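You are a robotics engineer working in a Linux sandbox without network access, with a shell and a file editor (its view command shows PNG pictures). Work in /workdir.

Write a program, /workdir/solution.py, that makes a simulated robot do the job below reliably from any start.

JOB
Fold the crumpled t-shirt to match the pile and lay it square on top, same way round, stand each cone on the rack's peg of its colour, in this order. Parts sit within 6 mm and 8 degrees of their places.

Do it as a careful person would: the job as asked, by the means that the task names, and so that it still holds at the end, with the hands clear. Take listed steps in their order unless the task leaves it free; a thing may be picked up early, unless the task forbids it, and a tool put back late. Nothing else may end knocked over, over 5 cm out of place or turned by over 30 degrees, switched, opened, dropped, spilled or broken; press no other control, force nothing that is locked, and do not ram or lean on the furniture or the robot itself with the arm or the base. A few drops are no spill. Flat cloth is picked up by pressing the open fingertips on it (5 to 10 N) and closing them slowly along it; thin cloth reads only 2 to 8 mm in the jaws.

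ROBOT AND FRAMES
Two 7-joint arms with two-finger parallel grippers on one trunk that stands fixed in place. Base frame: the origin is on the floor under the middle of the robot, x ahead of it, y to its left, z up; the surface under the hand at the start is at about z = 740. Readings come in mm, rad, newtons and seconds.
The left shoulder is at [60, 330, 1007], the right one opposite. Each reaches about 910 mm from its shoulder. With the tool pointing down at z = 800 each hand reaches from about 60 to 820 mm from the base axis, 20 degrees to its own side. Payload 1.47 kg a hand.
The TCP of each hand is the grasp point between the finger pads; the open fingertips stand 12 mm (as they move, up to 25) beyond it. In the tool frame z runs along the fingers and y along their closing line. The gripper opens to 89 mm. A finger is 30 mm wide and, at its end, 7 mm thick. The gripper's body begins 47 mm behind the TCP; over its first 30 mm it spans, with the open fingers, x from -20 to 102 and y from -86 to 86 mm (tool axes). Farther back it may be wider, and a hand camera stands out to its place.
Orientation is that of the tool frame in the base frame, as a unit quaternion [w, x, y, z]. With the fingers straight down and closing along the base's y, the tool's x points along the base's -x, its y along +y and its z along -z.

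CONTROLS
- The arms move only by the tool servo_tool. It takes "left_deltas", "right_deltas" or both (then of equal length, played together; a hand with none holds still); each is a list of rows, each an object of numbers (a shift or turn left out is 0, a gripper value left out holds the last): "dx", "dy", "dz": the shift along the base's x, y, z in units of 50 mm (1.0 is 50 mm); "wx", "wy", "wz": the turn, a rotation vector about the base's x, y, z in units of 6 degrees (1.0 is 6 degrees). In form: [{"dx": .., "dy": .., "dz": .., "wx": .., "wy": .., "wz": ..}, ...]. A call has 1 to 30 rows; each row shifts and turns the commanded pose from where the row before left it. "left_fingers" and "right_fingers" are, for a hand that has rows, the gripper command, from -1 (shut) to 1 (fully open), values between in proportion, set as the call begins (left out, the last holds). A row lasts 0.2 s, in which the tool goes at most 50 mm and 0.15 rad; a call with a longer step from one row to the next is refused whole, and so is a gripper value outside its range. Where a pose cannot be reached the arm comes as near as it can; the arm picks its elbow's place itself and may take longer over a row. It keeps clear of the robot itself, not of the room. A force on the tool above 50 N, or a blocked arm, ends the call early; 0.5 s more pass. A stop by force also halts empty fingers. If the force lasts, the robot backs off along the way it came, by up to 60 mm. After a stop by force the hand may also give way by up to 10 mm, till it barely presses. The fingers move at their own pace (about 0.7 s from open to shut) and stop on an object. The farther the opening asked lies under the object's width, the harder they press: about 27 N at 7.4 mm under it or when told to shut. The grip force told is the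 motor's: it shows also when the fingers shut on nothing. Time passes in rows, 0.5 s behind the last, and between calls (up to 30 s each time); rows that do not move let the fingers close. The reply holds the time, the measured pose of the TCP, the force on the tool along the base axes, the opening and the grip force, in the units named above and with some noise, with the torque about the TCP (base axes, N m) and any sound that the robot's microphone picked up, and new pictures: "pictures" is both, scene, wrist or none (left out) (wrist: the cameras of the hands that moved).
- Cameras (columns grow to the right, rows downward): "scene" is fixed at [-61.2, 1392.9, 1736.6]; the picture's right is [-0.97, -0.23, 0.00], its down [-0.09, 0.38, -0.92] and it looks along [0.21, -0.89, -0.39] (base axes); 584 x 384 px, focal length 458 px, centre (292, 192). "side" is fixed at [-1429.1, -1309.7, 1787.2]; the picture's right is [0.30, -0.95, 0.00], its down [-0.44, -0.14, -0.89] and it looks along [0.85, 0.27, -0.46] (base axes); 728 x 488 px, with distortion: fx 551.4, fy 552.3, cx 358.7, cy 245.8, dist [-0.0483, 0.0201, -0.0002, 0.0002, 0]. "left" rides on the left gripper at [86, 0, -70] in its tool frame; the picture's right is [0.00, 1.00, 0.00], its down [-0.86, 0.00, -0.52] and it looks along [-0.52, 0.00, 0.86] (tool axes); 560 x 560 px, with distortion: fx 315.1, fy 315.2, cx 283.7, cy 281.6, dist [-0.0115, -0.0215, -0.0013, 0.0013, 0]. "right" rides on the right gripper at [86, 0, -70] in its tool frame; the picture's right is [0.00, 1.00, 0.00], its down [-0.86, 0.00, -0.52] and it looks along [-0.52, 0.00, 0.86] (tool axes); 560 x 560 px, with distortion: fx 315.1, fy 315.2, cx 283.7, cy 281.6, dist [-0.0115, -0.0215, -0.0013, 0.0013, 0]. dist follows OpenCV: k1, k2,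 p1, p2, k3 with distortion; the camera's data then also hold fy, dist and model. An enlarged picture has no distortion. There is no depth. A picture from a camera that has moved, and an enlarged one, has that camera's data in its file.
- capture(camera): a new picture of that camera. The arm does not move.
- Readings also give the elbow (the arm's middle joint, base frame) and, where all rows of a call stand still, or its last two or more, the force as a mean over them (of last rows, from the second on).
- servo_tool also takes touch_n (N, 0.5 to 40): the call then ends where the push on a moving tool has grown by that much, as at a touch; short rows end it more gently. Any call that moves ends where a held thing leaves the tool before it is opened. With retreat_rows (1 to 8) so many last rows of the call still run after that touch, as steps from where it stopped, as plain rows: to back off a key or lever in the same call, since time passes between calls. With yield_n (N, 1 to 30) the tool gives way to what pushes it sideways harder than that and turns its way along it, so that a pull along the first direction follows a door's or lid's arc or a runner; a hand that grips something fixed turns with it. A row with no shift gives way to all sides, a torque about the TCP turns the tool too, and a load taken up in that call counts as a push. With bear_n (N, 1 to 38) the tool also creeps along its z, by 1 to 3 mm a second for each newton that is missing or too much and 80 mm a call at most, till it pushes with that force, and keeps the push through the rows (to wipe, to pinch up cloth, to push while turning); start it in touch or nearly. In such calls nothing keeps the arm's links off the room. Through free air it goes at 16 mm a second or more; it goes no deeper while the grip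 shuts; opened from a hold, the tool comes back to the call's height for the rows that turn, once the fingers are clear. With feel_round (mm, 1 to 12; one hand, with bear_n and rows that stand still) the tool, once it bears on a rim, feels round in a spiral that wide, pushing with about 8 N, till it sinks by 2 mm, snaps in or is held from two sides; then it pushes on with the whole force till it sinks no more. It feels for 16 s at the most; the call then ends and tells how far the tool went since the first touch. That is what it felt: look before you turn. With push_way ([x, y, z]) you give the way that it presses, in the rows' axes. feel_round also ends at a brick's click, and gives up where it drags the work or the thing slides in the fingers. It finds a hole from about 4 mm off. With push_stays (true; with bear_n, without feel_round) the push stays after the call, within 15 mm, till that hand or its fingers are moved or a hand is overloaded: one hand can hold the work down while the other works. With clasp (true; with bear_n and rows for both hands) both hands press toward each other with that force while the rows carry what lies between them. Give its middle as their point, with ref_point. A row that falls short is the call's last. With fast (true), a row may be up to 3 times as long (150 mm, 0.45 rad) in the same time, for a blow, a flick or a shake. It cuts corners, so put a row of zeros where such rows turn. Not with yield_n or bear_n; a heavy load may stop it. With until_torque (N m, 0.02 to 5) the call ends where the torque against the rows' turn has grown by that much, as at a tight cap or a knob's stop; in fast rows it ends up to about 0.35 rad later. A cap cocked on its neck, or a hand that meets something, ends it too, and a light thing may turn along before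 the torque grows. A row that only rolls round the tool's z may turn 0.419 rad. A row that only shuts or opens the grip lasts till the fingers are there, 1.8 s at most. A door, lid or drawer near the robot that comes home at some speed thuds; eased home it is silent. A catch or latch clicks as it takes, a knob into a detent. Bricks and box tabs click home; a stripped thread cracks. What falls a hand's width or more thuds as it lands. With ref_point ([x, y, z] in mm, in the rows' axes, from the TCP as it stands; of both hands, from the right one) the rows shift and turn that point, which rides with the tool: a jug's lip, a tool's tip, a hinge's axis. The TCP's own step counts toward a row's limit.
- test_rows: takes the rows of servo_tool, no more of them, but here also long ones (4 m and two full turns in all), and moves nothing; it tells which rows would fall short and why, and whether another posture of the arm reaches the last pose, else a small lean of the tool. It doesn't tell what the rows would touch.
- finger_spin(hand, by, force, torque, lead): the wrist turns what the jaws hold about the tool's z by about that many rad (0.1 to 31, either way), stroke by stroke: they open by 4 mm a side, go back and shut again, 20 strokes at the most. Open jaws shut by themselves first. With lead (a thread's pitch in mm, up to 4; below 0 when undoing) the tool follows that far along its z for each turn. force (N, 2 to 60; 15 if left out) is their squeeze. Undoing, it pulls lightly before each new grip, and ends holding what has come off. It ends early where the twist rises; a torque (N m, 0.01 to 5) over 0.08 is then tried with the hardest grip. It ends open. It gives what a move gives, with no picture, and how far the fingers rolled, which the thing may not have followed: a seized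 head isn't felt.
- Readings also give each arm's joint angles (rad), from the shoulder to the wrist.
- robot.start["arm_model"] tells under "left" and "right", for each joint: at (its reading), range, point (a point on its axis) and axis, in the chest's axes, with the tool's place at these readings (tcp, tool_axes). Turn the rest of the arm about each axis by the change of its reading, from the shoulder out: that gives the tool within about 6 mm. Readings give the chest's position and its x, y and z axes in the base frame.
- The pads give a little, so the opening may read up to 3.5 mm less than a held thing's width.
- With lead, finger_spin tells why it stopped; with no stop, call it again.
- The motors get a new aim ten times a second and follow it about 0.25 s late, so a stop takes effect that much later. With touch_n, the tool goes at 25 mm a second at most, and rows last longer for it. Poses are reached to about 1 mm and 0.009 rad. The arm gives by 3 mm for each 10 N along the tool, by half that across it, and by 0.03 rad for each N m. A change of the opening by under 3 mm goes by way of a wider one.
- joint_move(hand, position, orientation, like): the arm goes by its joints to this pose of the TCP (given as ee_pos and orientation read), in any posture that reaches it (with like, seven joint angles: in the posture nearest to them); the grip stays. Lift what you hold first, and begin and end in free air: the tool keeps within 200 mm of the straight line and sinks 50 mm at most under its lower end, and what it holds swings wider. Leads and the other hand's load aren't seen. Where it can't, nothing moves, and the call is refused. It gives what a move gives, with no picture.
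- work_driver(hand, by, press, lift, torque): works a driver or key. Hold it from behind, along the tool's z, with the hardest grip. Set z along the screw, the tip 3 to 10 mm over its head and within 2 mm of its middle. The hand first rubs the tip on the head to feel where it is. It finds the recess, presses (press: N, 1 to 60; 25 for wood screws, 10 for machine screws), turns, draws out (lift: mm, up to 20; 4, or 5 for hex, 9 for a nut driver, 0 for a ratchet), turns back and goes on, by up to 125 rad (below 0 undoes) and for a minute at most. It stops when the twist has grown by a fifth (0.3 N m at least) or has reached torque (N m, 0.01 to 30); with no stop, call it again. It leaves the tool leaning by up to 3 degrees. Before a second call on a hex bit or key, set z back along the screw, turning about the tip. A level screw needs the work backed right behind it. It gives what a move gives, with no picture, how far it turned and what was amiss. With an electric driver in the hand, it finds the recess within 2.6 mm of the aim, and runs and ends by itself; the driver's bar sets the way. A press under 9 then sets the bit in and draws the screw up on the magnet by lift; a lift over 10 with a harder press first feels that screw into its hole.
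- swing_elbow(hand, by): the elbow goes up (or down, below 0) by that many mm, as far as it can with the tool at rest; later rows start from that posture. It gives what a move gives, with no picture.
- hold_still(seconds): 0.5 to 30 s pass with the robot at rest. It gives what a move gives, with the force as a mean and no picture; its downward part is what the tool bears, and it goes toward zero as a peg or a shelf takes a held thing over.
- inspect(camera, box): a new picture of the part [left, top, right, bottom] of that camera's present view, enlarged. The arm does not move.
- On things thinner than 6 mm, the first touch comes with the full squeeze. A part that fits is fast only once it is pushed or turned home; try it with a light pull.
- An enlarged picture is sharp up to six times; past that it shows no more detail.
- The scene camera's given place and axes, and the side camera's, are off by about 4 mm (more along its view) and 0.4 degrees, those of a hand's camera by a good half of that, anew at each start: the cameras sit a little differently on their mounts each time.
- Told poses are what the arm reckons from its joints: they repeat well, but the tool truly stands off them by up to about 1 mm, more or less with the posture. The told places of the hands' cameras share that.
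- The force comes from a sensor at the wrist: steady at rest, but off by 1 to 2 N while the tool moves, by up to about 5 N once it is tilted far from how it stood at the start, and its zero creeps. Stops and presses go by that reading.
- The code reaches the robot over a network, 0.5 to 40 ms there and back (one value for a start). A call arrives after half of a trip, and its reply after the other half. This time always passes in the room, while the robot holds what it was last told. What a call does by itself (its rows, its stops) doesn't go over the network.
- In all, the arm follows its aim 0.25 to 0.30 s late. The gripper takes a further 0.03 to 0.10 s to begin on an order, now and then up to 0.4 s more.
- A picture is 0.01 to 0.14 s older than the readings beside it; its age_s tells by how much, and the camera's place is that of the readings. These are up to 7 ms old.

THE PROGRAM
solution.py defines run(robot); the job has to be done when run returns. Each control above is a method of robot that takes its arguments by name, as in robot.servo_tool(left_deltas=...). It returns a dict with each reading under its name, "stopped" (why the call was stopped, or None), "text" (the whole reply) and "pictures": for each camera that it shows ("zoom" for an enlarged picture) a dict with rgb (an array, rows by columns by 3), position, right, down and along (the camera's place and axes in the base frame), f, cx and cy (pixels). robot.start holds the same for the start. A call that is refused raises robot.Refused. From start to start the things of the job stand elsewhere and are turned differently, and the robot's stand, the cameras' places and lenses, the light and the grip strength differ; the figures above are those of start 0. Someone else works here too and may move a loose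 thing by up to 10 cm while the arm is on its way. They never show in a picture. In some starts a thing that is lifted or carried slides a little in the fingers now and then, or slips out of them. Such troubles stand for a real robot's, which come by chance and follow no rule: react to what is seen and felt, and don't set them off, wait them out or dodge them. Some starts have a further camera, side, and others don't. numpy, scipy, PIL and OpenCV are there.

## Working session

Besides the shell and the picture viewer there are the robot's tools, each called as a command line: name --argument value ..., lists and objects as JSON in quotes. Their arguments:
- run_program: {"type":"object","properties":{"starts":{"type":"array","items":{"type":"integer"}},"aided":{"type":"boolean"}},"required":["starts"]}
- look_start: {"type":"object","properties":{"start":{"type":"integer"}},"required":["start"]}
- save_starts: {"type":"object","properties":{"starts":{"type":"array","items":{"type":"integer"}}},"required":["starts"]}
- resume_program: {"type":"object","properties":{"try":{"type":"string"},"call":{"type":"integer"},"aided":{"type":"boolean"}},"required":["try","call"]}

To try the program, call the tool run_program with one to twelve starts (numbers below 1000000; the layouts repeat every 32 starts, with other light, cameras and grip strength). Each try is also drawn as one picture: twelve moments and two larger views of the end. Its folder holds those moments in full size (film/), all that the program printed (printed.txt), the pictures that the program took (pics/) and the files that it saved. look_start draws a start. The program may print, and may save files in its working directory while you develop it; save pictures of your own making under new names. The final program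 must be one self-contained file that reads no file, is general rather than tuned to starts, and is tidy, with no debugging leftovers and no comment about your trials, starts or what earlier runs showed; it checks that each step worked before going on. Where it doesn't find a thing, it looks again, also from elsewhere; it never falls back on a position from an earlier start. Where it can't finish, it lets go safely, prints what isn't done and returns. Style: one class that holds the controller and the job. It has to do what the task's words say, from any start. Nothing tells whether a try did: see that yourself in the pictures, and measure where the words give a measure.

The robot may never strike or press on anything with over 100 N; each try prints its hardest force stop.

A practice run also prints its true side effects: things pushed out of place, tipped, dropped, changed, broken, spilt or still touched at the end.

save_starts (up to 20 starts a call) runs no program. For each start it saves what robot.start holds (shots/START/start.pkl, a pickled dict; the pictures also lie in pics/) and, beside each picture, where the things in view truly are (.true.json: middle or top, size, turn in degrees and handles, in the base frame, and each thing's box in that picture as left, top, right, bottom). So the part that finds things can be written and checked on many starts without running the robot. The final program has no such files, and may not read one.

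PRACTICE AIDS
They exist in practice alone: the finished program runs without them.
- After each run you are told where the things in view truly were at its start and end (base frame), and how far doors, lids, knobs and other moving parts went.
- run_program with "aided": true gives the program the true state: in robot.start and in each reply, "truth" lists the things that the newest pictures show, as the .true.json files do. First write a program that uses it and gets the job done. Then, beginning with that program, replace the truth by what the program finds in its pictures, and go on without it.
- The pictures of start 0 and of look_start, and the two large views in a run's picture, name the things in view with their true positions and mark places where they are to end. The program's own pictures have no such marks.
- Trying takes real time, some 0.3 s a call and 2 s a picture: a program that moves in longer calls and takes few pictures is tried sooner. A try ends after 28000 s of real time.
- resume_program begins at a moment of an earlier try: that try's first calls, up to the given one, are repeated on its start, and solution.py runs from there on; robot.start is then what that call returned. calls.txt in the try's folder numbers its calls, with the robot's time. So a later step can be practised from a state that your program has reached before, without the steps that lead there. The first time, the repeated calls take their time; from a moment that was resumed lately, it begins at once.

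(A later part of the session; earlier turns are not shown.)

run_program --starts '[5,8,9,11,14,22,2,17,1,12,24,13]'

```text
start 5: the program crashed; ended at 0 s after 0 calls; force stops 0; side effects: none; picture: runs/013_start5/film.png
truly, at the start (base frame, mm): teal t-shirt middle [800.0, 443.0, 772.0], its own corners (two of the hem, then the upper outer ends) [[725.0, 469.0, 741.0], [795.0, 449.0, 741.0], [808.0, 333.0, 741.0], [778.0, 535.0, 741.0]], the middle of its top edge [869.0, 390.0, 745.0], 20% lying open; peg rack middle [648.0, -407.0, 768.0], turned -60.0 degrees; batch thread cone middle [333.0, -414.0, 785.0], turned -138.0 degrees; batch thread cone middle [376.0, -494.0, 786.0], turned 14.0 degrees; batch thread cone middle [492.0, -535.0, 782.0], turned 59.0 degrees; batch thread cone middle [427.0, -226.0, 782.0], turned -31.0 degrees; batch thread cone middle [478.0, -426.0, 788.0], turned -12.0 degrees; thread board middle [417.0, -375.0, 743.0], turned -90.0 degrees; folded teal t-shirt middle [481.0, 430.0, 798.0], turned -87.0 degrees; folded teal t-shirt middle [487.0, 426.0, 777.0], turned -86.0 degrees; folded teal t-shirt middle [485.0, 431.0, 756.0], turned -88.0 degrees; t-shirt board middle [485.0, 429.0, 743.0], turned -87.0 degrees
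truly, at the end (base frame, mm): teal t-shirt middle [800.0, 443.0, 772.0], its own corners (two of the hem, then the upper outer ends) [[725.0, 469.0, 741.0], [795.0, 449.0, 741.0], [808.0, 333.0, 741.0], [778.0, 535.0, 741.0]], the middle of its top edge [869.0, 390.0, 745.0], 20% lying open; peg rack middle [648.0, -407.0, 768.0], turned -60.0 degrees; batch thread cone middle [333.0, -414.0, 785.0], turned -138.0 degrees; batch thread cone middle [376.0, -494.0, 786.0], turned 14.0 degrees; batch thread cone middle [492.0, -535.0, 782.0], turned 59.0 degrees; batch thread cone middle [427.0, -226.0, 782.0], turned -31.0 degrees; batch thread cone middle [478.0, -426.0, 788.0], turned -12.0 degrees; thread board middle [417.0, -375.0, 743.0], turned -90.0 degrees; folded teal t-shirt middle [481.0, 430.0, 798.0], turned -87.0 degrees; folded teal t-shirt middle [487.0, 426.0, 777.0], turned -86.0 degrees; folded teal t-shirt middle [485.0, 431.0, 756.0], turned -88.0 degrees; t-shirt board middle [485.0, 429.0, 743.0], turned -87.0 degrees
Traceback (most recent call last):
  File "solution.py", line 783, in run
    first = survey(j)
  File "solution.py", line 763, in survey
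    T = list(j.state['truth'])
             ~~~~~~~^^^^^^^^^
KeyError: 'truth'

start 8: the program crashed; ended at 0 s after 0 calls; force stops 0; side effects: none; picture: runs/013_start8/film.png
truly, at the start (base frame, mm): teal t-shirt middle [753.0, 407.0, 772.0], its own corners (two of the hem, then the upper outer ends) [[674.0, 396.0, 741.0], [746.0, 410.0, 741.0], [810.0, 312.0, 741.0], [693.0, 479.0, 741.0]], the middle of its top edge [838.0, 391.0, 745.0], 21% lying open; peg rack middle [670.0, -506.0, 768.0], turned -32.0 degrees; batch thread cone middle [465.0, -563.0, 782.0], turned 157.0 degrees; batch thread cone middle [392.0, -324.0, 788.0], turned -170.0 degrees; batch thread cone middle [438.0, -638.0, 782.0], turned 70.0 degrees; batch thread cone middle [527.0, -347.0, 782.0], turned -80.0 degrees; batch thread cone middle [369.0, -388.0, 788.0], turned 83.0 degrees; thread board middle [417.0, -425.0, 743.0], turned -90.0 degrees; folded teal t-shirt middle [457.0, 350.0, 798.0], turned -92.0 degrees; folded teal t-shirt middle [460.0, 342.0, 777.0], turned -91.0 degrees; folded teal t-shirt middle [461.0, 350.0, 756.0], turned -94.0 degrees; t-shirt board middle [461.0, 349.0, 743.0], turned -92.0 degrees
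truly, at the end (base frame, mm): teal t-shirt middle [753.0, 407.0, 772.0], its own corners (two of the hem, then the upper outer ends) [[674.0, 396.0, 741.0], [746.0, 410.0, 741.0], [810.0, 312.0, 741.0], [693.0, 479.0, 741.0]], the middle of its top edge [838.0, 391.0, 745.0], 21% lying open; peg rack middle [670.0, -506.0, 768.0], turned -32.0 degrees; batch thread cone middle [465.0, -563.0, 782.0], turned 157.0 degrees; batch thread cone middle [392.0, -324.0, 788.0], turned -170.0 degrees; batch thread cone middle [438.0, -638.0, 782.0], turned 70.0 degrees; batch thread cone middle [527.0, -347.0, 782.0], turned -80.0 degrees; batch thread cone middle [369.0, -388.0, 788.0], turned 83.0 degrees; thread board middle [417.0, -425.0, 743.0], turned -90.0 degrees; folded teal t-shirt middle [457.0, 350.0, 798.0], turned -92.0 degrees; folded teal t-shirt middle [460.0, 342.0, 777.0], turned -91.0 degrees; folded teal t-shirt middle [461.0, 350.0, 756.0], turned -94.0 degrees; t-shirt board middle [461.0, 349.0, 743.0], turned -92.0 degrees
Traceback (most recent call last):
  File "solution.py", line 783, in run
    first = survey(j)
  File "solution.py", line 763, in survey
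    T = list(j.state['truth'])
             ~~~~~~~^^^^^^^^^
KeyError: 'truth'

start 9: the program crashed; ended at 0 s after 0 calls; force stops 0; side effects: none; picture: runs/013_start9/film.png
truly, at the start (base frame, mm): teal t-shirt middle [648.0, 185.0, 772.0], its own corners (two of the hem, then the upper outer ends) [[569.0, 180.0, 741.0], [641.0, 188.0, 741.0], [697.0, 86.0, 741.0], [594.0, 262.0, 741.0]], the middle of its top edge [732.0, 161.0, 745.0], 20% lying open; peg rack middle [543.0, -518.0, 768.0], turned -130.0 degrees; batch thread cone middle [300.0, -502.0, 785.0], turned 106.0 degrees; batch thread cone middle [387.0, -506.0, 786.0], turned 4.0 degrees; batch thread cone middle [436.0, -683.0, 782.0], turned -24.0 degrees; batch thread cone middle [470.0, -840.0, 782.0], turned 116.0 degrees; batch thread cone middle [218.0, -605.0, 782.0], turned 12.0 degrees; folded teal t-shirt middle [369.0, 164.0, 798.0], turned -85.0 degrees; folded teal t-shirt middle [376.0, 162.0, 777.0], turned -84.0 degrees; folded teal t-shirt middle [374.0, 165.0, 756.0], turned -86.0 degrees; t-shirt board middle [374.0, 163.0, 743.0], turned -85.0 degrees; thread board middle [317.0, -625.0, 743.0], turned -90.0 degrees
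truly, at the end (base frame, mm): teal t-shirt middle [648.0, 185.0, 772.0], its own corners (two of the hem, then the upper outer ends) [[569.0, 180.0, 741.0], [641.0, 188.0, 741.0], [697.0, 86.0, 741.0], [594.0, 262.0, 741.0]], the middle of its top edge [732.0, 161.0, 745.0], 20% lying open; peg rack middle [543.0, -518.0, 768.0], turned -130.0 degrees; batch thread cone middle [300.0, -502.0, 785.0], turned 106.0 degrees; batch thread cone middle [387.0, -506.0, 786.0], turned 4.0 degrees; batch thread cone middle [436.0, -683.0, 782.0], turned -24.0 degrees; batch thread cone middle [470.0, -840.0, 782.0], turned 116.0 degrees; batch thread cone middle [218.0, -605.0, 782.0], turned 12.0 degrees; folded teal t-shirt middle [369.0, 164.0, 798.0], turned -85.0 degrees; folded teal t-shirt middle [376.0, 162.0, 777.0], turned -84.0 degrees; folded teal t-shirt middle [374.0, 165.0, 756.0], turned -86.0 degrees; t-shirt board middle [374.0, 163.0, 743.0], turned -85.0 degrees; thread board middle [317.0, -625.0, 743.0], turned -90.0 degrees
Traceback (most recent call last):
  File "solution.py", line 783, in run
    first = survey(j)
  File "solution.py", line 763, in survey
    T = list(j.state['truth'])
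             ~~~~~~~^^^^^^^^^
KeyError: 'truth'

start 11: the program crashed; ended at 0 s after 0 calls; force stops 0; side effects: none; picture: runs/013_start11/film.png
truly, at the start (base frame, mm): teal t-shirt middle [663.0, 536.0, 772.0], its own corners (two of the hem, then the upper outer ends) [[592.0, 500.0, 741.0], [655.0, 537.0, 741.0], [747.0, 465.0, 741.0], [582.0, 585.0, 741.0]], the middle of its top edge [749.0, 548.0, 745.0], 20% lying open; peg rack middle [527.0, -266.0, 768.0], turned -71.0 degrees; batch thread cone middle [343.0, -164.0, 782.0], turned -12.0 degrees; batch thread cone middle [306.0, -300.0, 788.0], turned 66.0 degrees; batch thread cone middle [264.0, -227.0, 788.0], turned -23.0 degrees; batch thread cone middle [516.0, -479.0, 782.0], turned -173.0 degrees; batch thread cone middle [442.0, -450.0, 782.0], turned 100.0 degrees; thread board middle [317.0, -325.0, 743.0], turned -90.0 degrees; folded teal t-shirt middle [350.0, 471.0, 798.0], turned -93.0 degrees; folded teal t-shirt middle [354.0, 463.0, 777.0], turned -92.0 degrees; folded teal t-shirt middle [355.0, 471.0, 756.0], turned -94.0 degrees; t-shirt board middle [355.0, 470.0, 743.0], turned -93.0 degrees
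truly, at the end (base frame, mm): teal t-shirt middle [663.0, 536.0, 772.0], its own corners (two of the hem, then the upper outer ends) [[592.0, 500.0, 741.0], [655.0, 537.0, 741.0], [747.0, 465.0, 741.0], [582.0, 585.0, 741.0]], the middle of its top edge [749.0, 548.0, 745.0], 20% lying open; peg rack middle [527.0, -266.0, 768.0], turned -71.0 degrees; batch thread cone middle [343.0, -164.0, 782.0], turned -12.0 degrees; batch thread cone middle [306.0, -300.0, 788.0], turned 66.0 degrees; batch thread cone middle [264.0, -227.0, 788.0], turned -23.0 degrees; batch thread cone middle [516.0, -479.0, 782.0], turned -173.0 degrees; batch thread cone middle [442.0, -450.0, 782.0], turned 100.0 degrees; thread board middle [317.0, -325.0, 743.0], turned -90.0 degrees; folded teal t-shirt middle [350.0, 471.0, 798.0], turned -93.0 degrees; folded teal t-shirt middle [354.0, 463.0, 777.0], turned -92.0 degrees; folded teal t-shirt middle [355.0, 471.0, 756.0], turned -94.0 degrees; t-shirt board middle [355.0, 470.0, 743.0], turned -93.0 degrees
Traceback (most recent call last):
  File "solution.py", line 783, in run
    first = survey(j)
  File "solution.py", line 763, in survey
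    T = list(j.state['truth'])
             ~~~~~~~^^^^^^^^^
KeyError: 'truth'

start 14: the program crashed; ended at 0 s after 0 calls; force stops 0; side effects: none; picture: runs/013_start14/film.png
truly, at the start (base frame, mm): teal t-shirt middle [713.0, 476.0, 772.0], its own corners (two of the hem, then the upper outer ends) [[636.0, 495.0, 741.0], [708.0, 482.0, 741.0], [732.0, 367.0, 741.0], [684.0, 566.0, 741.0]], the middle of its top edge [787.0, 430.0, 745.0], 20% lying open; peg rack middle [603.0, -389.0, 768.0], turned 113.0 degrees; batch thread cone middle [303.0, -245.0, 786.0], turned -120.0 degrees; batch thread cone middle [295.0, -506.0, 782.0], turned 18.0 degrees; batch thread cone middle [305.0, -402.0, 786.0], turned -86.0 degrees; batch thread cone middle [410.0, -534.0, 782.0], turned -93.0 degrees; batch thread cone middle [451.0, -408.0, 788.0], turned 170.0 degrees; thread board middle [380.0, -351.0, 743.0], turned -81.0 degrees; folded teal t-shirt middle [420.0, 408.0, 798.0], turned -80.0 degrees; folded teal t-shirt middle [427.0, 407.0, 777.0], turned -79.0 degrees; folded teal t-shirt middle [425.0, 409.0, 756.0], turned -82.0 degrees; t-shirt board middle [425.0, 407.0, 743.0], turned -80.0 degrees
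truly, at the end (base frame, mm): teal t-shirt middle [713.0, 476.0, 772.0], its own corners (two of the hem, then the upper outer ends) [[636.0, 495.0, 741.0], [708.0, 482.0, 741.0], [732.0, 367.0, 741.0], [684.0, 566.0, 741.0]], the middle of its top edge [787.0, 430.0, 745.0], 20% lying open; peg rack middle [603.0, -389.0, 768.0], turned 113.0 degrees; batch thread cone middle [303.0, -245.0, 786.0], turned -120.0 degrees; batch thread cone middle [295.0, -506.0, 782.0], turned 18.0 degrees; batch thread cone middle [305.0, -402.0, 786.0], turned -86.0 degrees; batch thread cone middle [410.0, -534.0, 782.0], turned -93.0 degrees; batch thread cone middle [451.0, -408.0, 788.0], turned 170.0 degrees; thread board middle [380.0, -351.0, 743.0], turned -81.0 degrees; folded teal t-shirt middle [420.0, 408.0, 798.0], turned -80.0 degrees; folded teal t-shirt middle [427.0, 407.0, 777.0], turned -79.0 degrees; folded teal t-shirt middle [425.0, 409.0, 756.0], turned -82.0 degrees; t-shirt board middle [425.0, 407.0, 743.0], turned -80.0 degrees
Traceback (most recent call last):
  File "solution.py", line 783, in run
    first = survey(j)
  File "solution.py", line 763, in survey
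    T = list(j.state['truth'])
             ~~~~~~~^^^^^^^^^
KeyError: 'truth'

start 22: the program crashed; ended at 0 s after 0 calls; force stops 0; side effects: none; picture: runs/013_start22/film.png
truly, at the start (base frame, mm): teal t-shirt middle [745.0, 364.0, 772.0], its own corners (two of the hem, then the upper outer ends) [[666.0, 368.0, 741.0], [738.0, 369.0, 741.0], [784.0, 261.0, 741.0], [698.0, 446.0, 741.0]], the middle of its top edge [826.0, 333.0, 745.0], 20% lying open; peg rack middle [616.0, -372.0, 768.0], turned -124.0 degrees; batch thread cone middle [372.0, -322.0, 782.0], turned 53.0 degrees; batch thread cone middle [365.0, -469.0, 788.0], turned -110.0 degrees; batch thread cone middle [349.0, -401.0, 788.0], turned 60.0 degrees; batch thread cone middle [273.0, -538.0, 782.0], turned -80.0 degrees; batch thread cone middle [487.0, -660.0, 782.0], turned -104.0 degrees; thread board middle [367.0, -475.0, 743.0], turned -90.0 degrees; folded teal t-shirt middle [417.0, 324.0, 798.0], turned -104.0 degrees; folded teal t-shirt middle [418.0, 311.0, 777.0], turned -103.0 degrees
truly, at the end (base frame, mm): teal t-shirt middle [745.0, 364.0, 772.0], its own corners (two of the hem, then the upper outer ends) [[666.0, 368.0, 741.0], [738.0, 369.0, 741.0], [784.0, 261.0, 741.0], [698.0, 446.0, 741.0]], the middle of its top edge [826.0, 333.0, 745.0], 20% lying open; peg rack middle [616.0, -372.0, 768.0], turned -124.0 degrees; batch thread cone middle [372.0, -322.0, 782.0], turned 53.0 degrees; batch thread cone middle [365.0, -469.0, 788.0], turned -110.0 degrees; batch thread cone middle [349.0, -401.0, 788.0], turned 60.0 degrees; batch thread cone middle [273.0, -538.0, 782.0], turned -80.0 degrees; batch thread cone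 middle [487.0, -660.0, 782.0], turned -104.0 degrees; thread board middle [367.0, -475.0, 743.0], turned -90.0 degrees; folded teal t-shirt middle [417.0, 324.0, 798.0], turned -104.0 degrees; folded teal t-shirt middle [418.0, 311.0, 777.0], turned -103.0 degrees
Traceback (most recent call last):
  File "solution.py", line 783, in run
    first = survey(j)
  File "solution.py", line 763, in survey
    T = list(j.state['truth'])
             ~~~~~~~^^^^^^^^^
KeyError: 'truth'

start 2: the program crashed; ended at 0 s after 0 calls; force stops 0; side effects: none; picture: runs/013_start2/film.png
truly, at the start (base frame, mm): teal t-shirt middle [720.0, 318.0, 772.0], its own corners (two of the hem, then the upper outer ends) [[642.0, 335.0, 741.0], [715.0, 324.0, 741.0], [742.0, 210.0, 741.0], [687.0, 407.0, 741.0]], the middle of its top edge [795.0, 275.0, 745.0], 21% lying open; peg rack middle [626.0, -434.0, 768.0], turned 99.0 degrees; batch thread cone middle [393.0, -318.0, 782.0], turned 147.0 degrees; batch thread cone middle [270.0, -353.0, 782.0], turned -171.0 degrees; batch thread cone middle [404.0, -633.0, 782.0], turned 167.0 degrees; batch thread cone middle [473.0, -441.0, 782.0], turned -50.0 degrees; batch thread cone middle [493.0, -349.0, 782.0], turned -179.0 degrees; folded teal t-shirt middle [428.0, 299.0, 798.0], turned -93.0 degrees; folded teal t-shirt middle [431.0, 290.0, 777.0], turned -92.0 degrees; folded teal t-shirt middle [432.0, 299.0, 756.0], turned -94.0 degrees; thread board middle [367.0, -475.0, 743.0], turned -90.0 degrees; t-shirt board middle [432.0, 297.0, 743.0], turned -93.0 degrees
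truly, at the end (base frame, mm): teal t-shirt middle [720.0, 318.0, 772.0], its own corners (two of the hem, then the upper outer ends) [[642.0, 335.0, 741.0], [715.0, 324.0, 741.0], [742.0, 210.0, 741.0], [687.0, 407.0, 741.0]], the middle of its top edge [795.0, 275.0, 745.0], 21% lying open; peg rack middle [626.0, -434.0, 768.0], turned 99.0 degrees; batch thread cone middle [393.0, -318.0, 782.0], turned 147.0 degrees; batch thread cone middle [270.0, -353.0, 782.0], turned -171.0 degrees; batch thread cone middle [404.0, -633.0, 782.0], turned 167.0 degrees; batch thread cone middle [473.0, -441.0, 782.0], turned -50.0 degrees; batch thread cone middle [493.0, -349.0, 782.0], turned -179.0 degrees; folded teal t-shirt middle [428.0, 299.0, 798.0], turned -93.0 degrees; folded teal t-shirt middle [431.0, 290.0, 777.0], turned -92.0 degrees; folded teal t-shirt middle [432.0, 299.0, 756.0], turned -94.0 degrees; thread board middle [367.0, -475.0, 743.0], turned -90.0 degrees; t-shirt board middle [432.0, 297.0, 743.0], turned -93.0 degrees
Traceback (most recent call last):
  File "solution.py", line 783, in run
    first = survey(j)
  File "solution.py", line 763, in survey
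    T = list(j.state['truth'])
             ~~~~~~~^^^^^^^^^
KeyError: 'truth'

start 17: the program crashed; ended at 0 s after 0 calls; force stops 0; side effects: none; picture: runs/013_start17/film.png
truly, at the start (base frame, mm): teal t-shirt middle [790.0, 410.0, 772.0], its own corners (two of the hem, then the upper outer ends) [[714.0, 432.0, 741.0], [785.0, 416.0, 741.0], [803.0, 301.0, 741.0], [764.0, 501.0, 741.0]], the middle of its top edge [861.0, 361.0, 745.0], 20% lying open; peg rack middle [676.0, -446.0, 768.0], turned 102.0 degrees; batch thread cone middle [345.0, -484.0, 782.0], turned -6.0 degrees; batch thread cone middle [429.0, -502.0, 788.0], turned -69.0 degrees; batch thread cone middle [547.0, -492.0, 782.0], turned -54.0 degrees; batch thread cone middle [396.0, -268.0, 756.0], turned 175.0 degrees; batch thread cone middle [412.0, -598.0, 782.0], turned -69.0 degrees; thread board middle [433.0, -438.0, 743.0], turned -94.0 degrees; folded teal t-shirt middle [453.0, 357.0, 798.0], turned -90.0 degrees; folded teal t-shirt middle [459.0, 351.0, 777.0], turned -89.0 degrees; folded teal t-shirt middle [457.0, 357.0, 756.0], turned -92.0 degrees; t-shirt board middle [457.0, 356.0, 743.0], turned -90.0 degrees
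truly, at the end (base frame, mm): teal t-shirt middle [790.0, 410.0, 772.0], its own corners (two of the hem, then the upper outer ends) [[714.0, 432.0, 741.0], [785.0, 416.0, 741.0], [803.0, 301.0, 741.0], [764.0, 501.0, 741.0]], the middle of its top edge [861.0, 361.0, 745.0], 20% lying open; peg rack middle [676.0, -446.0, 768.0], turned 102.0 degrees; batch thread cone middle [345.0, -484.0, 782.0], turned -6.0 degrees; batch thread cone middle [429.0, -502.0, 788.0], turned -69.0 degrees; batch thread cone middle [547.0, -492.0, 782.0], turned -54.0 degrees; batch thread cone middle [396.0, -268.0, 756.0], turned 175.0 degrees; batch thread cone middle [412.0, -598.0, 782.0], turned -69.0 degrees; thread board middle [433.0, -438.0, 743.0], turned -94.0 degrees; folded teal t-shirt middle [453.0, 357.0, 798.0], turned -90.0 degrees; folded teal t-shirt middle [459.0, 351.0, 777.0], turned -89.0 degrees; folded teal t-shirt middle [457.0, 357.0, 756.0], turned -92.0 degrees; t-shirt board middle [457.0, 356.0, 743.0], turned -90.0 degrees
Traceback (most recent call last):
  File "solution.py", line 783, in run
    first = survey(j)
  File "solution.py", line 763, in survey
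    T = list(j.state['truth'])
             ~~~~~~~^^^^^^^^^
KeyError: 'truth'

start 1: the program crashed; ended at 0 s after 0 calls; force stops 0; side effects: none; picture: runs/013_start1/film.png
truly, at the start (base frame, mm): teal t-shirt middle [686.0, 506.0, 772.0], its own corners (two of the hem, then the upper outer ends) [[607.0, 517.0, 741.0], [680.0, 511.0, 741.0], [715.0, 399.0, 741.0], [647.0, 592.0, 741.0]], the middle of its top edge [763.0, 467.0, 745.0], 21% lying open; peg rack middle [551.0, -276.0, 768.0], turned -137.0 degrees; batch thread cone middle [236.0, -291.0, 786.0], turned 62.0 degrees; batch thread cone middle [270.0, -145.0, 782.0], turned -52.0 degrees; batch thread cone middle [311.0, -154.0, 756.0], turned 4.0 degrees; batch thread cone middle [364.0, -531.0, 782.0], turned 146.0 degrees; batch thread cone middle [279.0, -499.0, 755.0], turned 179.0 degrees; thread board middle [317.0, -325.0, 743.0], turned -90.0 degrees; folded teal t-shirt middle [360.0, 468.0, 798.0], turned -85.0 degrees; folded teal t-shirt middle [366.0, 467.0, 777.0], turned -84.0 degrees; folded teal t-shirt middle [364.0, 469.0, 756.0], turned -86.0 degrees; t-shirt board middle [364.0, 468.0, 743.0], turned -85.0 degrees
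truly, at the end (base frame, mm): teal t-shirt middle [686.0, 506.0, 772.0], its own corners (two of the hem, then the upper outer ends) [[607.0, 517.0, 741.0], [680.0, 511.0, 741.0], [715.0, 399.0, 741.0], [647.0, 592.0, 741.0]], the middle of its top edge [763.0, 467.0, 745.0], 21% lying open; peg rack middle [551.0, -276.0, 768.0], turned -137.0 degrees; batch thread cone middle [236.0, -291.0, 786.0], turned 62.0 degrees; batch thread cone middle [270.0, -145.0, 782.0], turned -52.0 degrees; batch thread cone middle [311.0, -154.0, 756.0], turned 4.0 degrees; batch thread cone middle [364.0, -531.0, 782.0], turned 146.0 degrees; batch thread cone middle [279.0, -499.0, 755.0], turned 179.0 degrees; thread board middle [317.0, -325.0, 743.0], turned -90.0 degrees; folded teal t-shirt middle [360.0, 468.0, 798.0], turned -85.0 degrees; folded teal t-shirt middle [366.0, 467.0, 777.0], turned -84.0 degrees; folded teal t-shirt middle [364.0, 469.0, 756.0], turned -86.0 degrees; t-shirt board middle [364.0, 468.0, 743.0], turned -85.0 degrees
Traceback (most recent call last):
  File "solution.py", line 783, in run
    first = survey(j)
  File "solution.py", line 763, in survey
    T = list(j.state['truth'])
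             ~~~~~~~^^^^^^^^^
KeyError: 'truth'

start 12: the program crashed; ended at 0 s after 0 calls; force stops 0; side effects: none; picture: runs/013_start12/film.png
truly, at the start (base frame, mm): teal t-shirt middle [725.0, 581.0, 772.0], its own corners (two of the hem, then the upper outer ends) [[651.0, 554.0, 741.0], [718.0, 582.0, 741.0], [800.0, 500.0, 741.0], [651.0, 639.0, 741.0]], the middle of its top edge [812.0, 583.0, 745.0], 21% lying open; peg rack middle [589.0, -339.0, 768.0], turned -1.0 degrees; batch thread cone middle [261.0, -397.0, 782.0], turned -94.0 degrees; batch thread cone middle [323.0, -418.0, 782.0], turned 9.0 degrees; batch thread cone middle [489.0, -499.0, 782.0], turned 84.0 degrees; batch thread cone middle [406.0, -198.0, 788.0], turned -136.0 degrees; batch thread cone middle [578.0, -116.0, 782.0], turned -26.0 degrees; thread board middle [367.0, -275.0, 743.0], turned -90.0 degrees; folded teal t-shirt middle [430.0, 485.0, 798.0], turned -94.0 degrees; folded teal t-shirt middle [433.0, 476.0, 777.0], turned -93.0 degrees
truly, at the end (base frame, mm): teal t-shirt middle [725.0, 581.0, 772.0], its own corners (two of the hem, then the upper outer ends) [[651.0, 554.0, 741.0], [718.0, 582.0, 741.0], [800.0, 500.0, 741.0], [651.0, 639.0, 741.0]], the middle of its top edge [812.0, 583.0, 745.0], 21% lying open; peg rack middle [589.0, -339.0, 768.0], turned -1.0 degrees; batch thread cone middle [261.0, -397.0, 782.0], turned -94.0 degrees; batch thread cone middle [323.0, -418.0, 782.0], turned 9.0 degrees; batch thread cone middle [489.0, -499.0, 782.0], turned 84.0 degrees; batch thread cone middle [406.0, -198.0, 788.0], turned -136.0 degrees; batch thread cone middle [578.0, -116.0, 782.0], turned -26.0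 degrees; thread board middle [367.0, -275.0, 743.0], turned -90.0 degrees; folded teal t-shirt middle [430.0, 485.0, 798.0], turned -94.0 degrees; folded teal t-shirt middle [433.0, 476.0, 777.0], turned -93.0 degrees
Traceback (most recent call last):
  File "solution.py", line 783, in run
    first = survey(j)
  File "solution.py", line 763, in survey
    T = list(j.state['truth'])
             ~~~~~~~^^^^^^^^^
KeyError: 'truth'

start 24: the program crashed; ended at 0 s after 0 calls; force stops 0; side effects: none; picture: runs/013_start24/film.png
truly, at the start (base frame, mm): teal t-shirt middle [825.0, 309.0, 772.0], its own corners (two of the hem, then the upper outer ends) [[749.0, 333.0, 741.0], [820.0, 315.0, 741.0], [836.0, 199.0, 741.0], [801.0, 400.0, 741.0]], the middle of its top edge [895.0, 258.0, 745.0], 21% lying open; peg rack middle [721.0, -456.0, 768.0], turned -33.0 degrees; batch thread cone middle [366.0, -528.0, 782.0], turned -22.0 degrees; batch thread cone middle [490.0, -534.0, 788.0], turned 26.0 degrees; batch thread cone middle [511.0, -440.0, 788.0], turned -46.0 degrees; batch thread cone middle [589.0, -719.0, 782.0], turned 75.0 degrees; batch thread cone middle [446.0, -362.0, 782.0], turned 117.0 degrees; folded teal t-shirt middle [494.0, 258.0, 798.0], turned -89.0 degrees; folded teal t-shirt middle [500.0, 253.0, 777.0], turned -87.0 degrees; folded teal t-shirt middle [499.0, 258.0, 756.0], turned -90.0 degrees; t-shirt board middle [498.0, 256.0, 743.0], turned -89.0 degrees; thread board middle [467.0, -525.0, 743.0], turned -90.0 degrees; elastic spindle middle [537.0, -890.0, 768.0], turned -90.0 degrees
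truly, at the end (base frame, mm): teal t-shirt middle [825.0, 309.0, 772.0], its own corners (two of the hem, then the upper outer ends) [[749.0, 333.0, 741.0], [820.0, 315.0, 741.0], [836.0, 199.0, 741.0], [801.0, 400.0, 741.0]], the middle of its top edge [895.0, 258.0, 745.0], 21% lying open; peg rack middle [721.0, -456.0, 768.0], turned -33.0 degrees; batch thread cone middle [366.0, -528.0, 782.0], turned -22.0 degrees; batch thread cone middle [490.0, -534.0, 788.0], turned 26.0 degrees; batch thread cone middle [511.0, -440.0, 788.0], turned -46.0 degrees; batch thread cone middle [589.0, -719.0, 782.0], turned 75.0 degrees; batch thread cone middle [446.0, -362.0, 782.0], turned 117.0 degrees; folded teal t-shirt middle [494.0, 258.0, 798.0], turned -89.0 degrees; folded teal t-shirt middle [500.0, 253.0, 777.0], turned -87.0 degrees; folded teal t-shirt middle [499.0, 258.0, 756.0], turned -90.0 degrees; t-shirt board middle [498.0, 256.0, 743.0], turned -89.0 degrees; thread board middle [467.0, -525.0, 743.0], turned -90.0 degrees; elastic spindle middle [537.0, -890.0, 768.0], turned -90.0 degrees
Traceback (most recent call last):
  File "solution.py", line 783, in run
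    first = survey(j)
  File "solution.py", line 763, in survey
    T = list(j.state['truth'])
             ~~~~~~~^^^^^^^^^
KeyError: 'truth'

start 13: the program crashed; ended at 0 s after 0 calls; force stops 0; side effects: none; picture: runs/013_start13/film.png
truly, at the start (base frame, mm): teal t-shirt middle [691.0, 151.0, 772.0], its own corners (two of the hem, then the upper outer ends) [[613.0, 135.0, 741.0], [684.0, 153.0, 741.0], [753.0, 60.0, 741.0], [626.0, 219.0, 741.0]], the middle of its top edge [777.0, 139.0, 745.0], 21% lying open; peg rack middle [598.0, -675.0, 768.0], turned 176.0 degrees; batch thread cone middle [448.0, -535.0, 786.0], turned 112.0 degrees; batch thread cone middle [370.0, -838.0, 782.0], turned -174.0 degrees; batch thread cone middle [349.0, -487.0, 756.0], turned 7.0 degrees; batch thread cone middle [565.0, -524.0, 782.0], turned 112.0 degrees; batch thread cone middle [522.0, -853.0, 782.0], turned 33.0 degrees; folded teal t-shirt middle [417.0, 111.0, 798.0], turned -83.0 degrees; folded teal t-shirt middle [424.0, 110.0, 777.0], turned -82.0 degrees; folded teal t-shirt middle [422.0, 112.0, 756.0], turned -84.0 degrees; t-shirt board middle [422.0, 110.0, 743.0], turned -83.0 degrees; thread board middle [382.0, -656.0, 743.0], turned -90.0 degrees
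truly, at the end (base frame, mm): teal t-shirt middle [691.0, 151.0, 772.0], its own corners (two of the hem, then the upper outer ends) [[613.0, 135.0, 741.0], [684.0, 153.0, 741.0], [753.0, 60.0, 741.0], [626.0, 219.0, 741.0]], the middle of its top edge [777.0, 139.0, 745.0], 21% lying open; peg rack middle [598.0, -675.0, 768.0], turned 176.0 degrees; batch thread cone middle [448.0, -535.0, 786.0], turned 112.0 degrees; batch thread cone middle [370.0, -838.0, 782.0], turned -174.0 degrees; batch thread cone middle [349.0, -487.0, 756.0], turned 7.0 degrees; batch thread cone middle [565.0, -524.0, 782.0], turned 112.0 degrees; batch thread cone middle [522.0, -853.0, 782.0], turned 33.0 degrees; folded teal t-shirt middle [417.0, 111.0, 798.0], turned -83.0 degrees; folded teal t-shirt middle [424.0, 110.0, 777.0], turned -82.0 degrees; folded teal t-shirt middle [422.0, 112.0, 756.0], turned -84.0 degrees; t-shirt board middle [422.0, 110.0, 743.0], turned -83.0 degrees; thread board middle [382.0, -656.0, 743.0], turned -90.0 degrees
Traceback (most recent call last):
  File "solution.py", line 783, in run
    first = survey(j)
  File "solution.py", line 763, in survey
    T = list(j.state['truth'])
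             ~~~~~~~^^^^^^^^^
KeyError: 'truth'
```

```bash
cd /workdir && ls && wc -l src/*.py exp/*.py && cat src/10_base.py
```

```text
__pycache__
build.sh
dev
exp
pics
runs
shots
solution.py
src
start0
  220 src/10_base.py
   48 src/20_cam.py
  133 src/30_cloth_vision.py
  319 src/40_cloth.py
   33 exp/common.py
   26 exp/dbg.py
   24 exp/e1.py
   50 exp/e2.py
   68 exp/e3.py
   57 exp/e4.py
   22 exp/e5.py
   31 exp/e6.py
   43 exp/e7.py
   61 exp/e8.py
   61 exp/e9.py
 1196 total
import itertools
import math

import cv2
import numpy as np
from scipy import ndimage, optimize, spatial
from scipy.spatial.transform import Rotation

HANDS = ("left", "right")
SIDE = {"left": 1.0, "right": -1.0}
SHOULDER = {"left": np.array([60.0, 330.0, 1007.0]), "right": np.array([60.0, -330.0, 1007.0])}
TOOL_DOWN = np.diag([-1.0, 1.0, -1.0])
FULL_OPEN = 89.0
TABLE = 740.0
OTHER = {"left": "right", "right": "left"}
PARKED = {hand: np.array([300.0, side * 620.0, 1100.0, side * (math.pi + 0.6), 0.0, 0.0]) for hand, side in SIDE.items()}

PILE_TOP = TABLE + 68.0
PILE_SIZE = np.array([229.0, 189.0])
HALF_SHIRT = np.array([[6, 0], [0, 54], [9.5, 62], [44, 143], [125, 245], [200, 188], [180, 154], [429, 153]])
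SHIRT = np.vstack([HALF_SHIRT, HALF_SHIRT[::-1] * [1, -1]])
SHIRT_LENGTH, SHIRT_WIDTH = 429.0, 306.0
PINCH = 24.0


def unit(v):
    v = np.asarray(v, float)
    return v / max(np.linalg.norm(v), 1e-9)


def heading(angle):
    return np.array([math.cos(angle), math.sin(angle)])


def bearing(v):
    return math.atan2(v[1], v[0])


def wrap(angle):
    return (angle + math.pi) % (2 * math.pi) - math.pi


def tip_length(opening):
    """How far the fingertips stand beyond the TCP at this opening."""
    return math.sqrt(55.0 ** 2 - (opening / 2 - 9.0) ** 2) - 30.0


def tool_axes(pose):
    """A pose is x, y, z, the yaw of the tool and the lean of its fingers toward x and y."""
    lean = Rotation.from_rotvec([pose[5], -pose[4], 0.0])
    return (lean * Rotation.from_rotvec([0.0, 0.0, pose[3]])).as_matrix() @ TOOL_DOWN


def tip_pose(point, yaw, lean=(0.0, 0.0), opening=0.0):
    """The pose that puts the middle between the fingertips at a point."""
    pose = np.array([*point, yaw, *lean], float)
    pose[:3] -= tool_axes(pose)[:, 2] * tip_length(opening)
    return pose


def stretch_of(hand, pose):
    """How far from the shoulder the arm's wrist joint stands at this pose."""
    along = tool_axes(pose)[:, 2]
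    wrist = pose[:3] - along * 247.0 - SHOULDER[hand]
    ahead = wrist @ along
    return math.hypot(ahead, np.linalg.norm(wrist - ahead * along) - 76.0)


def reaches(hand, pose):
    return 160.0 < stretch_of(hand, pose) < 634.0


def free_yaw(hand, point):
    """The yaw from which the wrist can turn equally far either way."""
    return bearing(np.subtract(point[:2], SHOULDER[hand][:2])) + SIDE[hand] * math.pi


def reach_pose(hand, point, yaw, lean=(0.0, 0.0), opening=0.0):
    """The pose with the fingertips at a point, leaning outward or inward as far as the reach asks."""
    outward = unit(np.subtract(point[:2], SHOULDER[hand][:2]))
    if stretch_of(hand, tip_pose(point, yaw, lean, opening)) < 400.0:
        outward = -outward
    for extra in np.arange(0.0, 1.3, 0.03):
        pose = tip_pose(point, yaw, lean + outward * extra, opening)
        if reaches(hand, pose):
            break
    return pose


def resting(pose, opening):
    """The pose raised so that the lowest corner of the fingertips takes the place of their middle."""
    axes = tool_axes(pose)
    return shifted(pose, dz=abs(axes[2, 0]) * 12.0 + abs(axes[2, 1]) * (opening / 2 + 5.0))


def across(v):
    return np.array([-v[1], v[0]])


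def resampled(points, step):
    """Points at even steps along a closed polygon."""
    points = np.vstack([points, points[:1]])
    run = np.r_[0, np.cumsum(np.linalg.norm(np.diff(points, axis=0), axis=1))]
    marks = np.arange(0, run[-1], step)
    return np.stack([np.interp(marks, run, points[:, k]) for k in (0, 1)], 1)


def shifted(pose, dx=0.0, dy=0.0, dz=0.0):
    return pose + np.array([dx, dy, dz, 0.0, 0.0, 0.0])


class Trouble(Exception):
    """A step did not work."""


class Job:
    def __init__(self, robot):
        self.robot = robot
        self.state = dict(robot.start)

    # ---- motion ----

    def call(self, control, **arguments):
        reply = getattr(self.robot, control)(**arguments)
        self.state.update(reply)
        return reply

    def axes(self, hand):
        w, x, y, z = self.state[hand + "_orientation"]
        return Rotation.from_quat([x, y, z, w]).as_matrix()

    def opening(self, hand):
        return float(self.state[hand + "_gripper_width"])

    def pose(self, hand):
        axes = self.axes(hand)
        along = axes[:, 2]
        lean = unit(along[:2]) * math.atan2(np.linalg.norm(along[:2]), -along[2])
        upright = Rotation.from_rotvec([lean[1], -lean[0], 0.0]).as_matrix().T @ axes
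        yaw = bearing(-upright[:, 0])
        position = np.array(self.state[hand + "_ee_pos"], float)
        expected = bearing(position - SHOULDER[hand]) + SIDE[hand] * (self.state[hand + "_joint angles"][6] + math.pi)
        return np.array([*position, expected + wrap(yaw - expected), *lean])

    def tip(self, hand):
        return self.pose(hand)[:3] + self.axes(hand)[:, 2] * tip_length(self.opening(hand))

    def rows(self, paths, speed, turn=0.13):
        """Rows that take each hand through its poses, all hands passing their n-th poses together."""
        last = {hand: self.pose(hand) for hand in paths}
        rows = {hand: [] for hand in paths}
        for leg in zip(*paths.values()):
            count = 1
            for hand, goal in zip(paths, leg):
                change = goal - last[hand]
                angle = abs(change[3]) + np.linalg.norm(change[4:])
                count = max(count, math.ceil(np.linalg.norm(change[:3]) / (0.2 * speed)), math.ceil(angle / turn))
            for hand, goal in zip(paths, leg):
                poses = np.linspace(last[hand], goal, count + 1)
                for a, b in zip(poses, poses[1:]):
                    spin = Rotation.from_matrix(tool_axes(b) @ tool_axes(a).T).as_rotvec(degrees=True) / 6.0
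                    values = [*(b[:3] - a[:3]) / 50.0, *spin]
                    rows[hand].append(dict(zip(("dx", "dy", "dz", "wx", "wy", "wz"), map(float, values))))
                last[hand] = np.array(goal, float)
        return rows

    def move(self, paths, speed=240.0, fingers=None, rest=0, pictures="none", **options):
        paths = {hand: np.atleast_2d(path) for hand, path in paths.items()}
        rows = self.rows(paths, speed, 0.4 if options.get("fast") else 0.14)
        rows = {hand: own + [{"dx": 0.0}] * rest for hand, own in rows.items()}
        count = len(next(iter(rows.values())))
        for first in range(0, count, 30):
            arguments = {hand + "_deltas": own[first:first + 30] for hand, own in rows.items()}
            for hand, opening in (fingers or {}).items():
                arguments[hand + "_fingers"] = float(np.clip(2 * opening / FULL_OPEN - 1, -1, 1))
            reply = self.call("servo_tool", pictures=pictures if first + 30 >= count else "none", **arguments, **options)
            if reply["stopped"]:
                break
        return reply

    def grip(self, fingers, rows=1, **options):
        arguments = {hand + "_deltas": [{"dx": 0.0}] * rows for hand in fingers}
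        for hand, opening in fingers.items():
            arguments[hand + "_fingers"] = float(np.clip(2 * opening / FULL_OPEN - 1, -1, 1))
        return self.call("servo_tool", **arguments, **options)


    def lift_clear(self, *hands, height=TABLE + 170.0):
        """Raises low hands straight up, above everything that stands on the table."""
        low = {hand: self.pose(hand) for hand in hands if self.pose(hand)[2] < height - 15}
        if low:
            self.move({hand: reach_pose(hand, [*self.tip(hand)[:2], height - 20], pose[3], pose[4:], self.opening(hand))
                       for hand, pose in low.items()})

    def travel(self, poses, **options):
        """Takes hands through the air to these poses; a hand that has none gets out of the way."""
        self.lift_clear(*HANDS)
        idle = {hand: PARKED[hand] for hand in HANDS
                if hand not in poses and np.linalg.norm(self.pose(hand)[:3] - PARKED[hand][:3]) > 30}
        for hand in idle:
            if SIDE[hand] * (self.pose(hand)[1] - poses[OTHER[hand]][1]) < 150:
                self.move({hand: idle[hand]}, 450.0, fast=True)
        poses = {**idle, **poses}
        reply = self.move(poses, 450.0, fast=True, **options)
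        for hand, pose in poses.items():
            angles = self.state[hand + "_joint angles"]
            if abs(angles[2]) > 1.1 or np.linalg.norm(self.pose(hand)[:3] - pose[:3]) > 15:
                self.unwind(hand, pose)
        return reply

    def unwind(self, hand, pose):
        """Brings an arm to a pose in free air with its elbow up."""
        azimuth = bearing(pose[:2] - SHOULDER[hand][:2])
        like = [-SIDE[hand] * azimuth, 0.0, 0.0, 1.6, 0.0, 1.4, SIDE[hand] * (pose[3] - azimuth) - math.pi]
        x, y, z, w = Rotation.from_matrix(tool_axes(pose)).as_quat()
        try:
            self.call("joint_move", hand=hand, position=pose[:3].tolist(), orientation=[w, x, y, z], like=like)
        except self.robot.Refused:
            self.call("swing_elbow", hand=hand, by=150.0)
            self.move({hand: pose})
```

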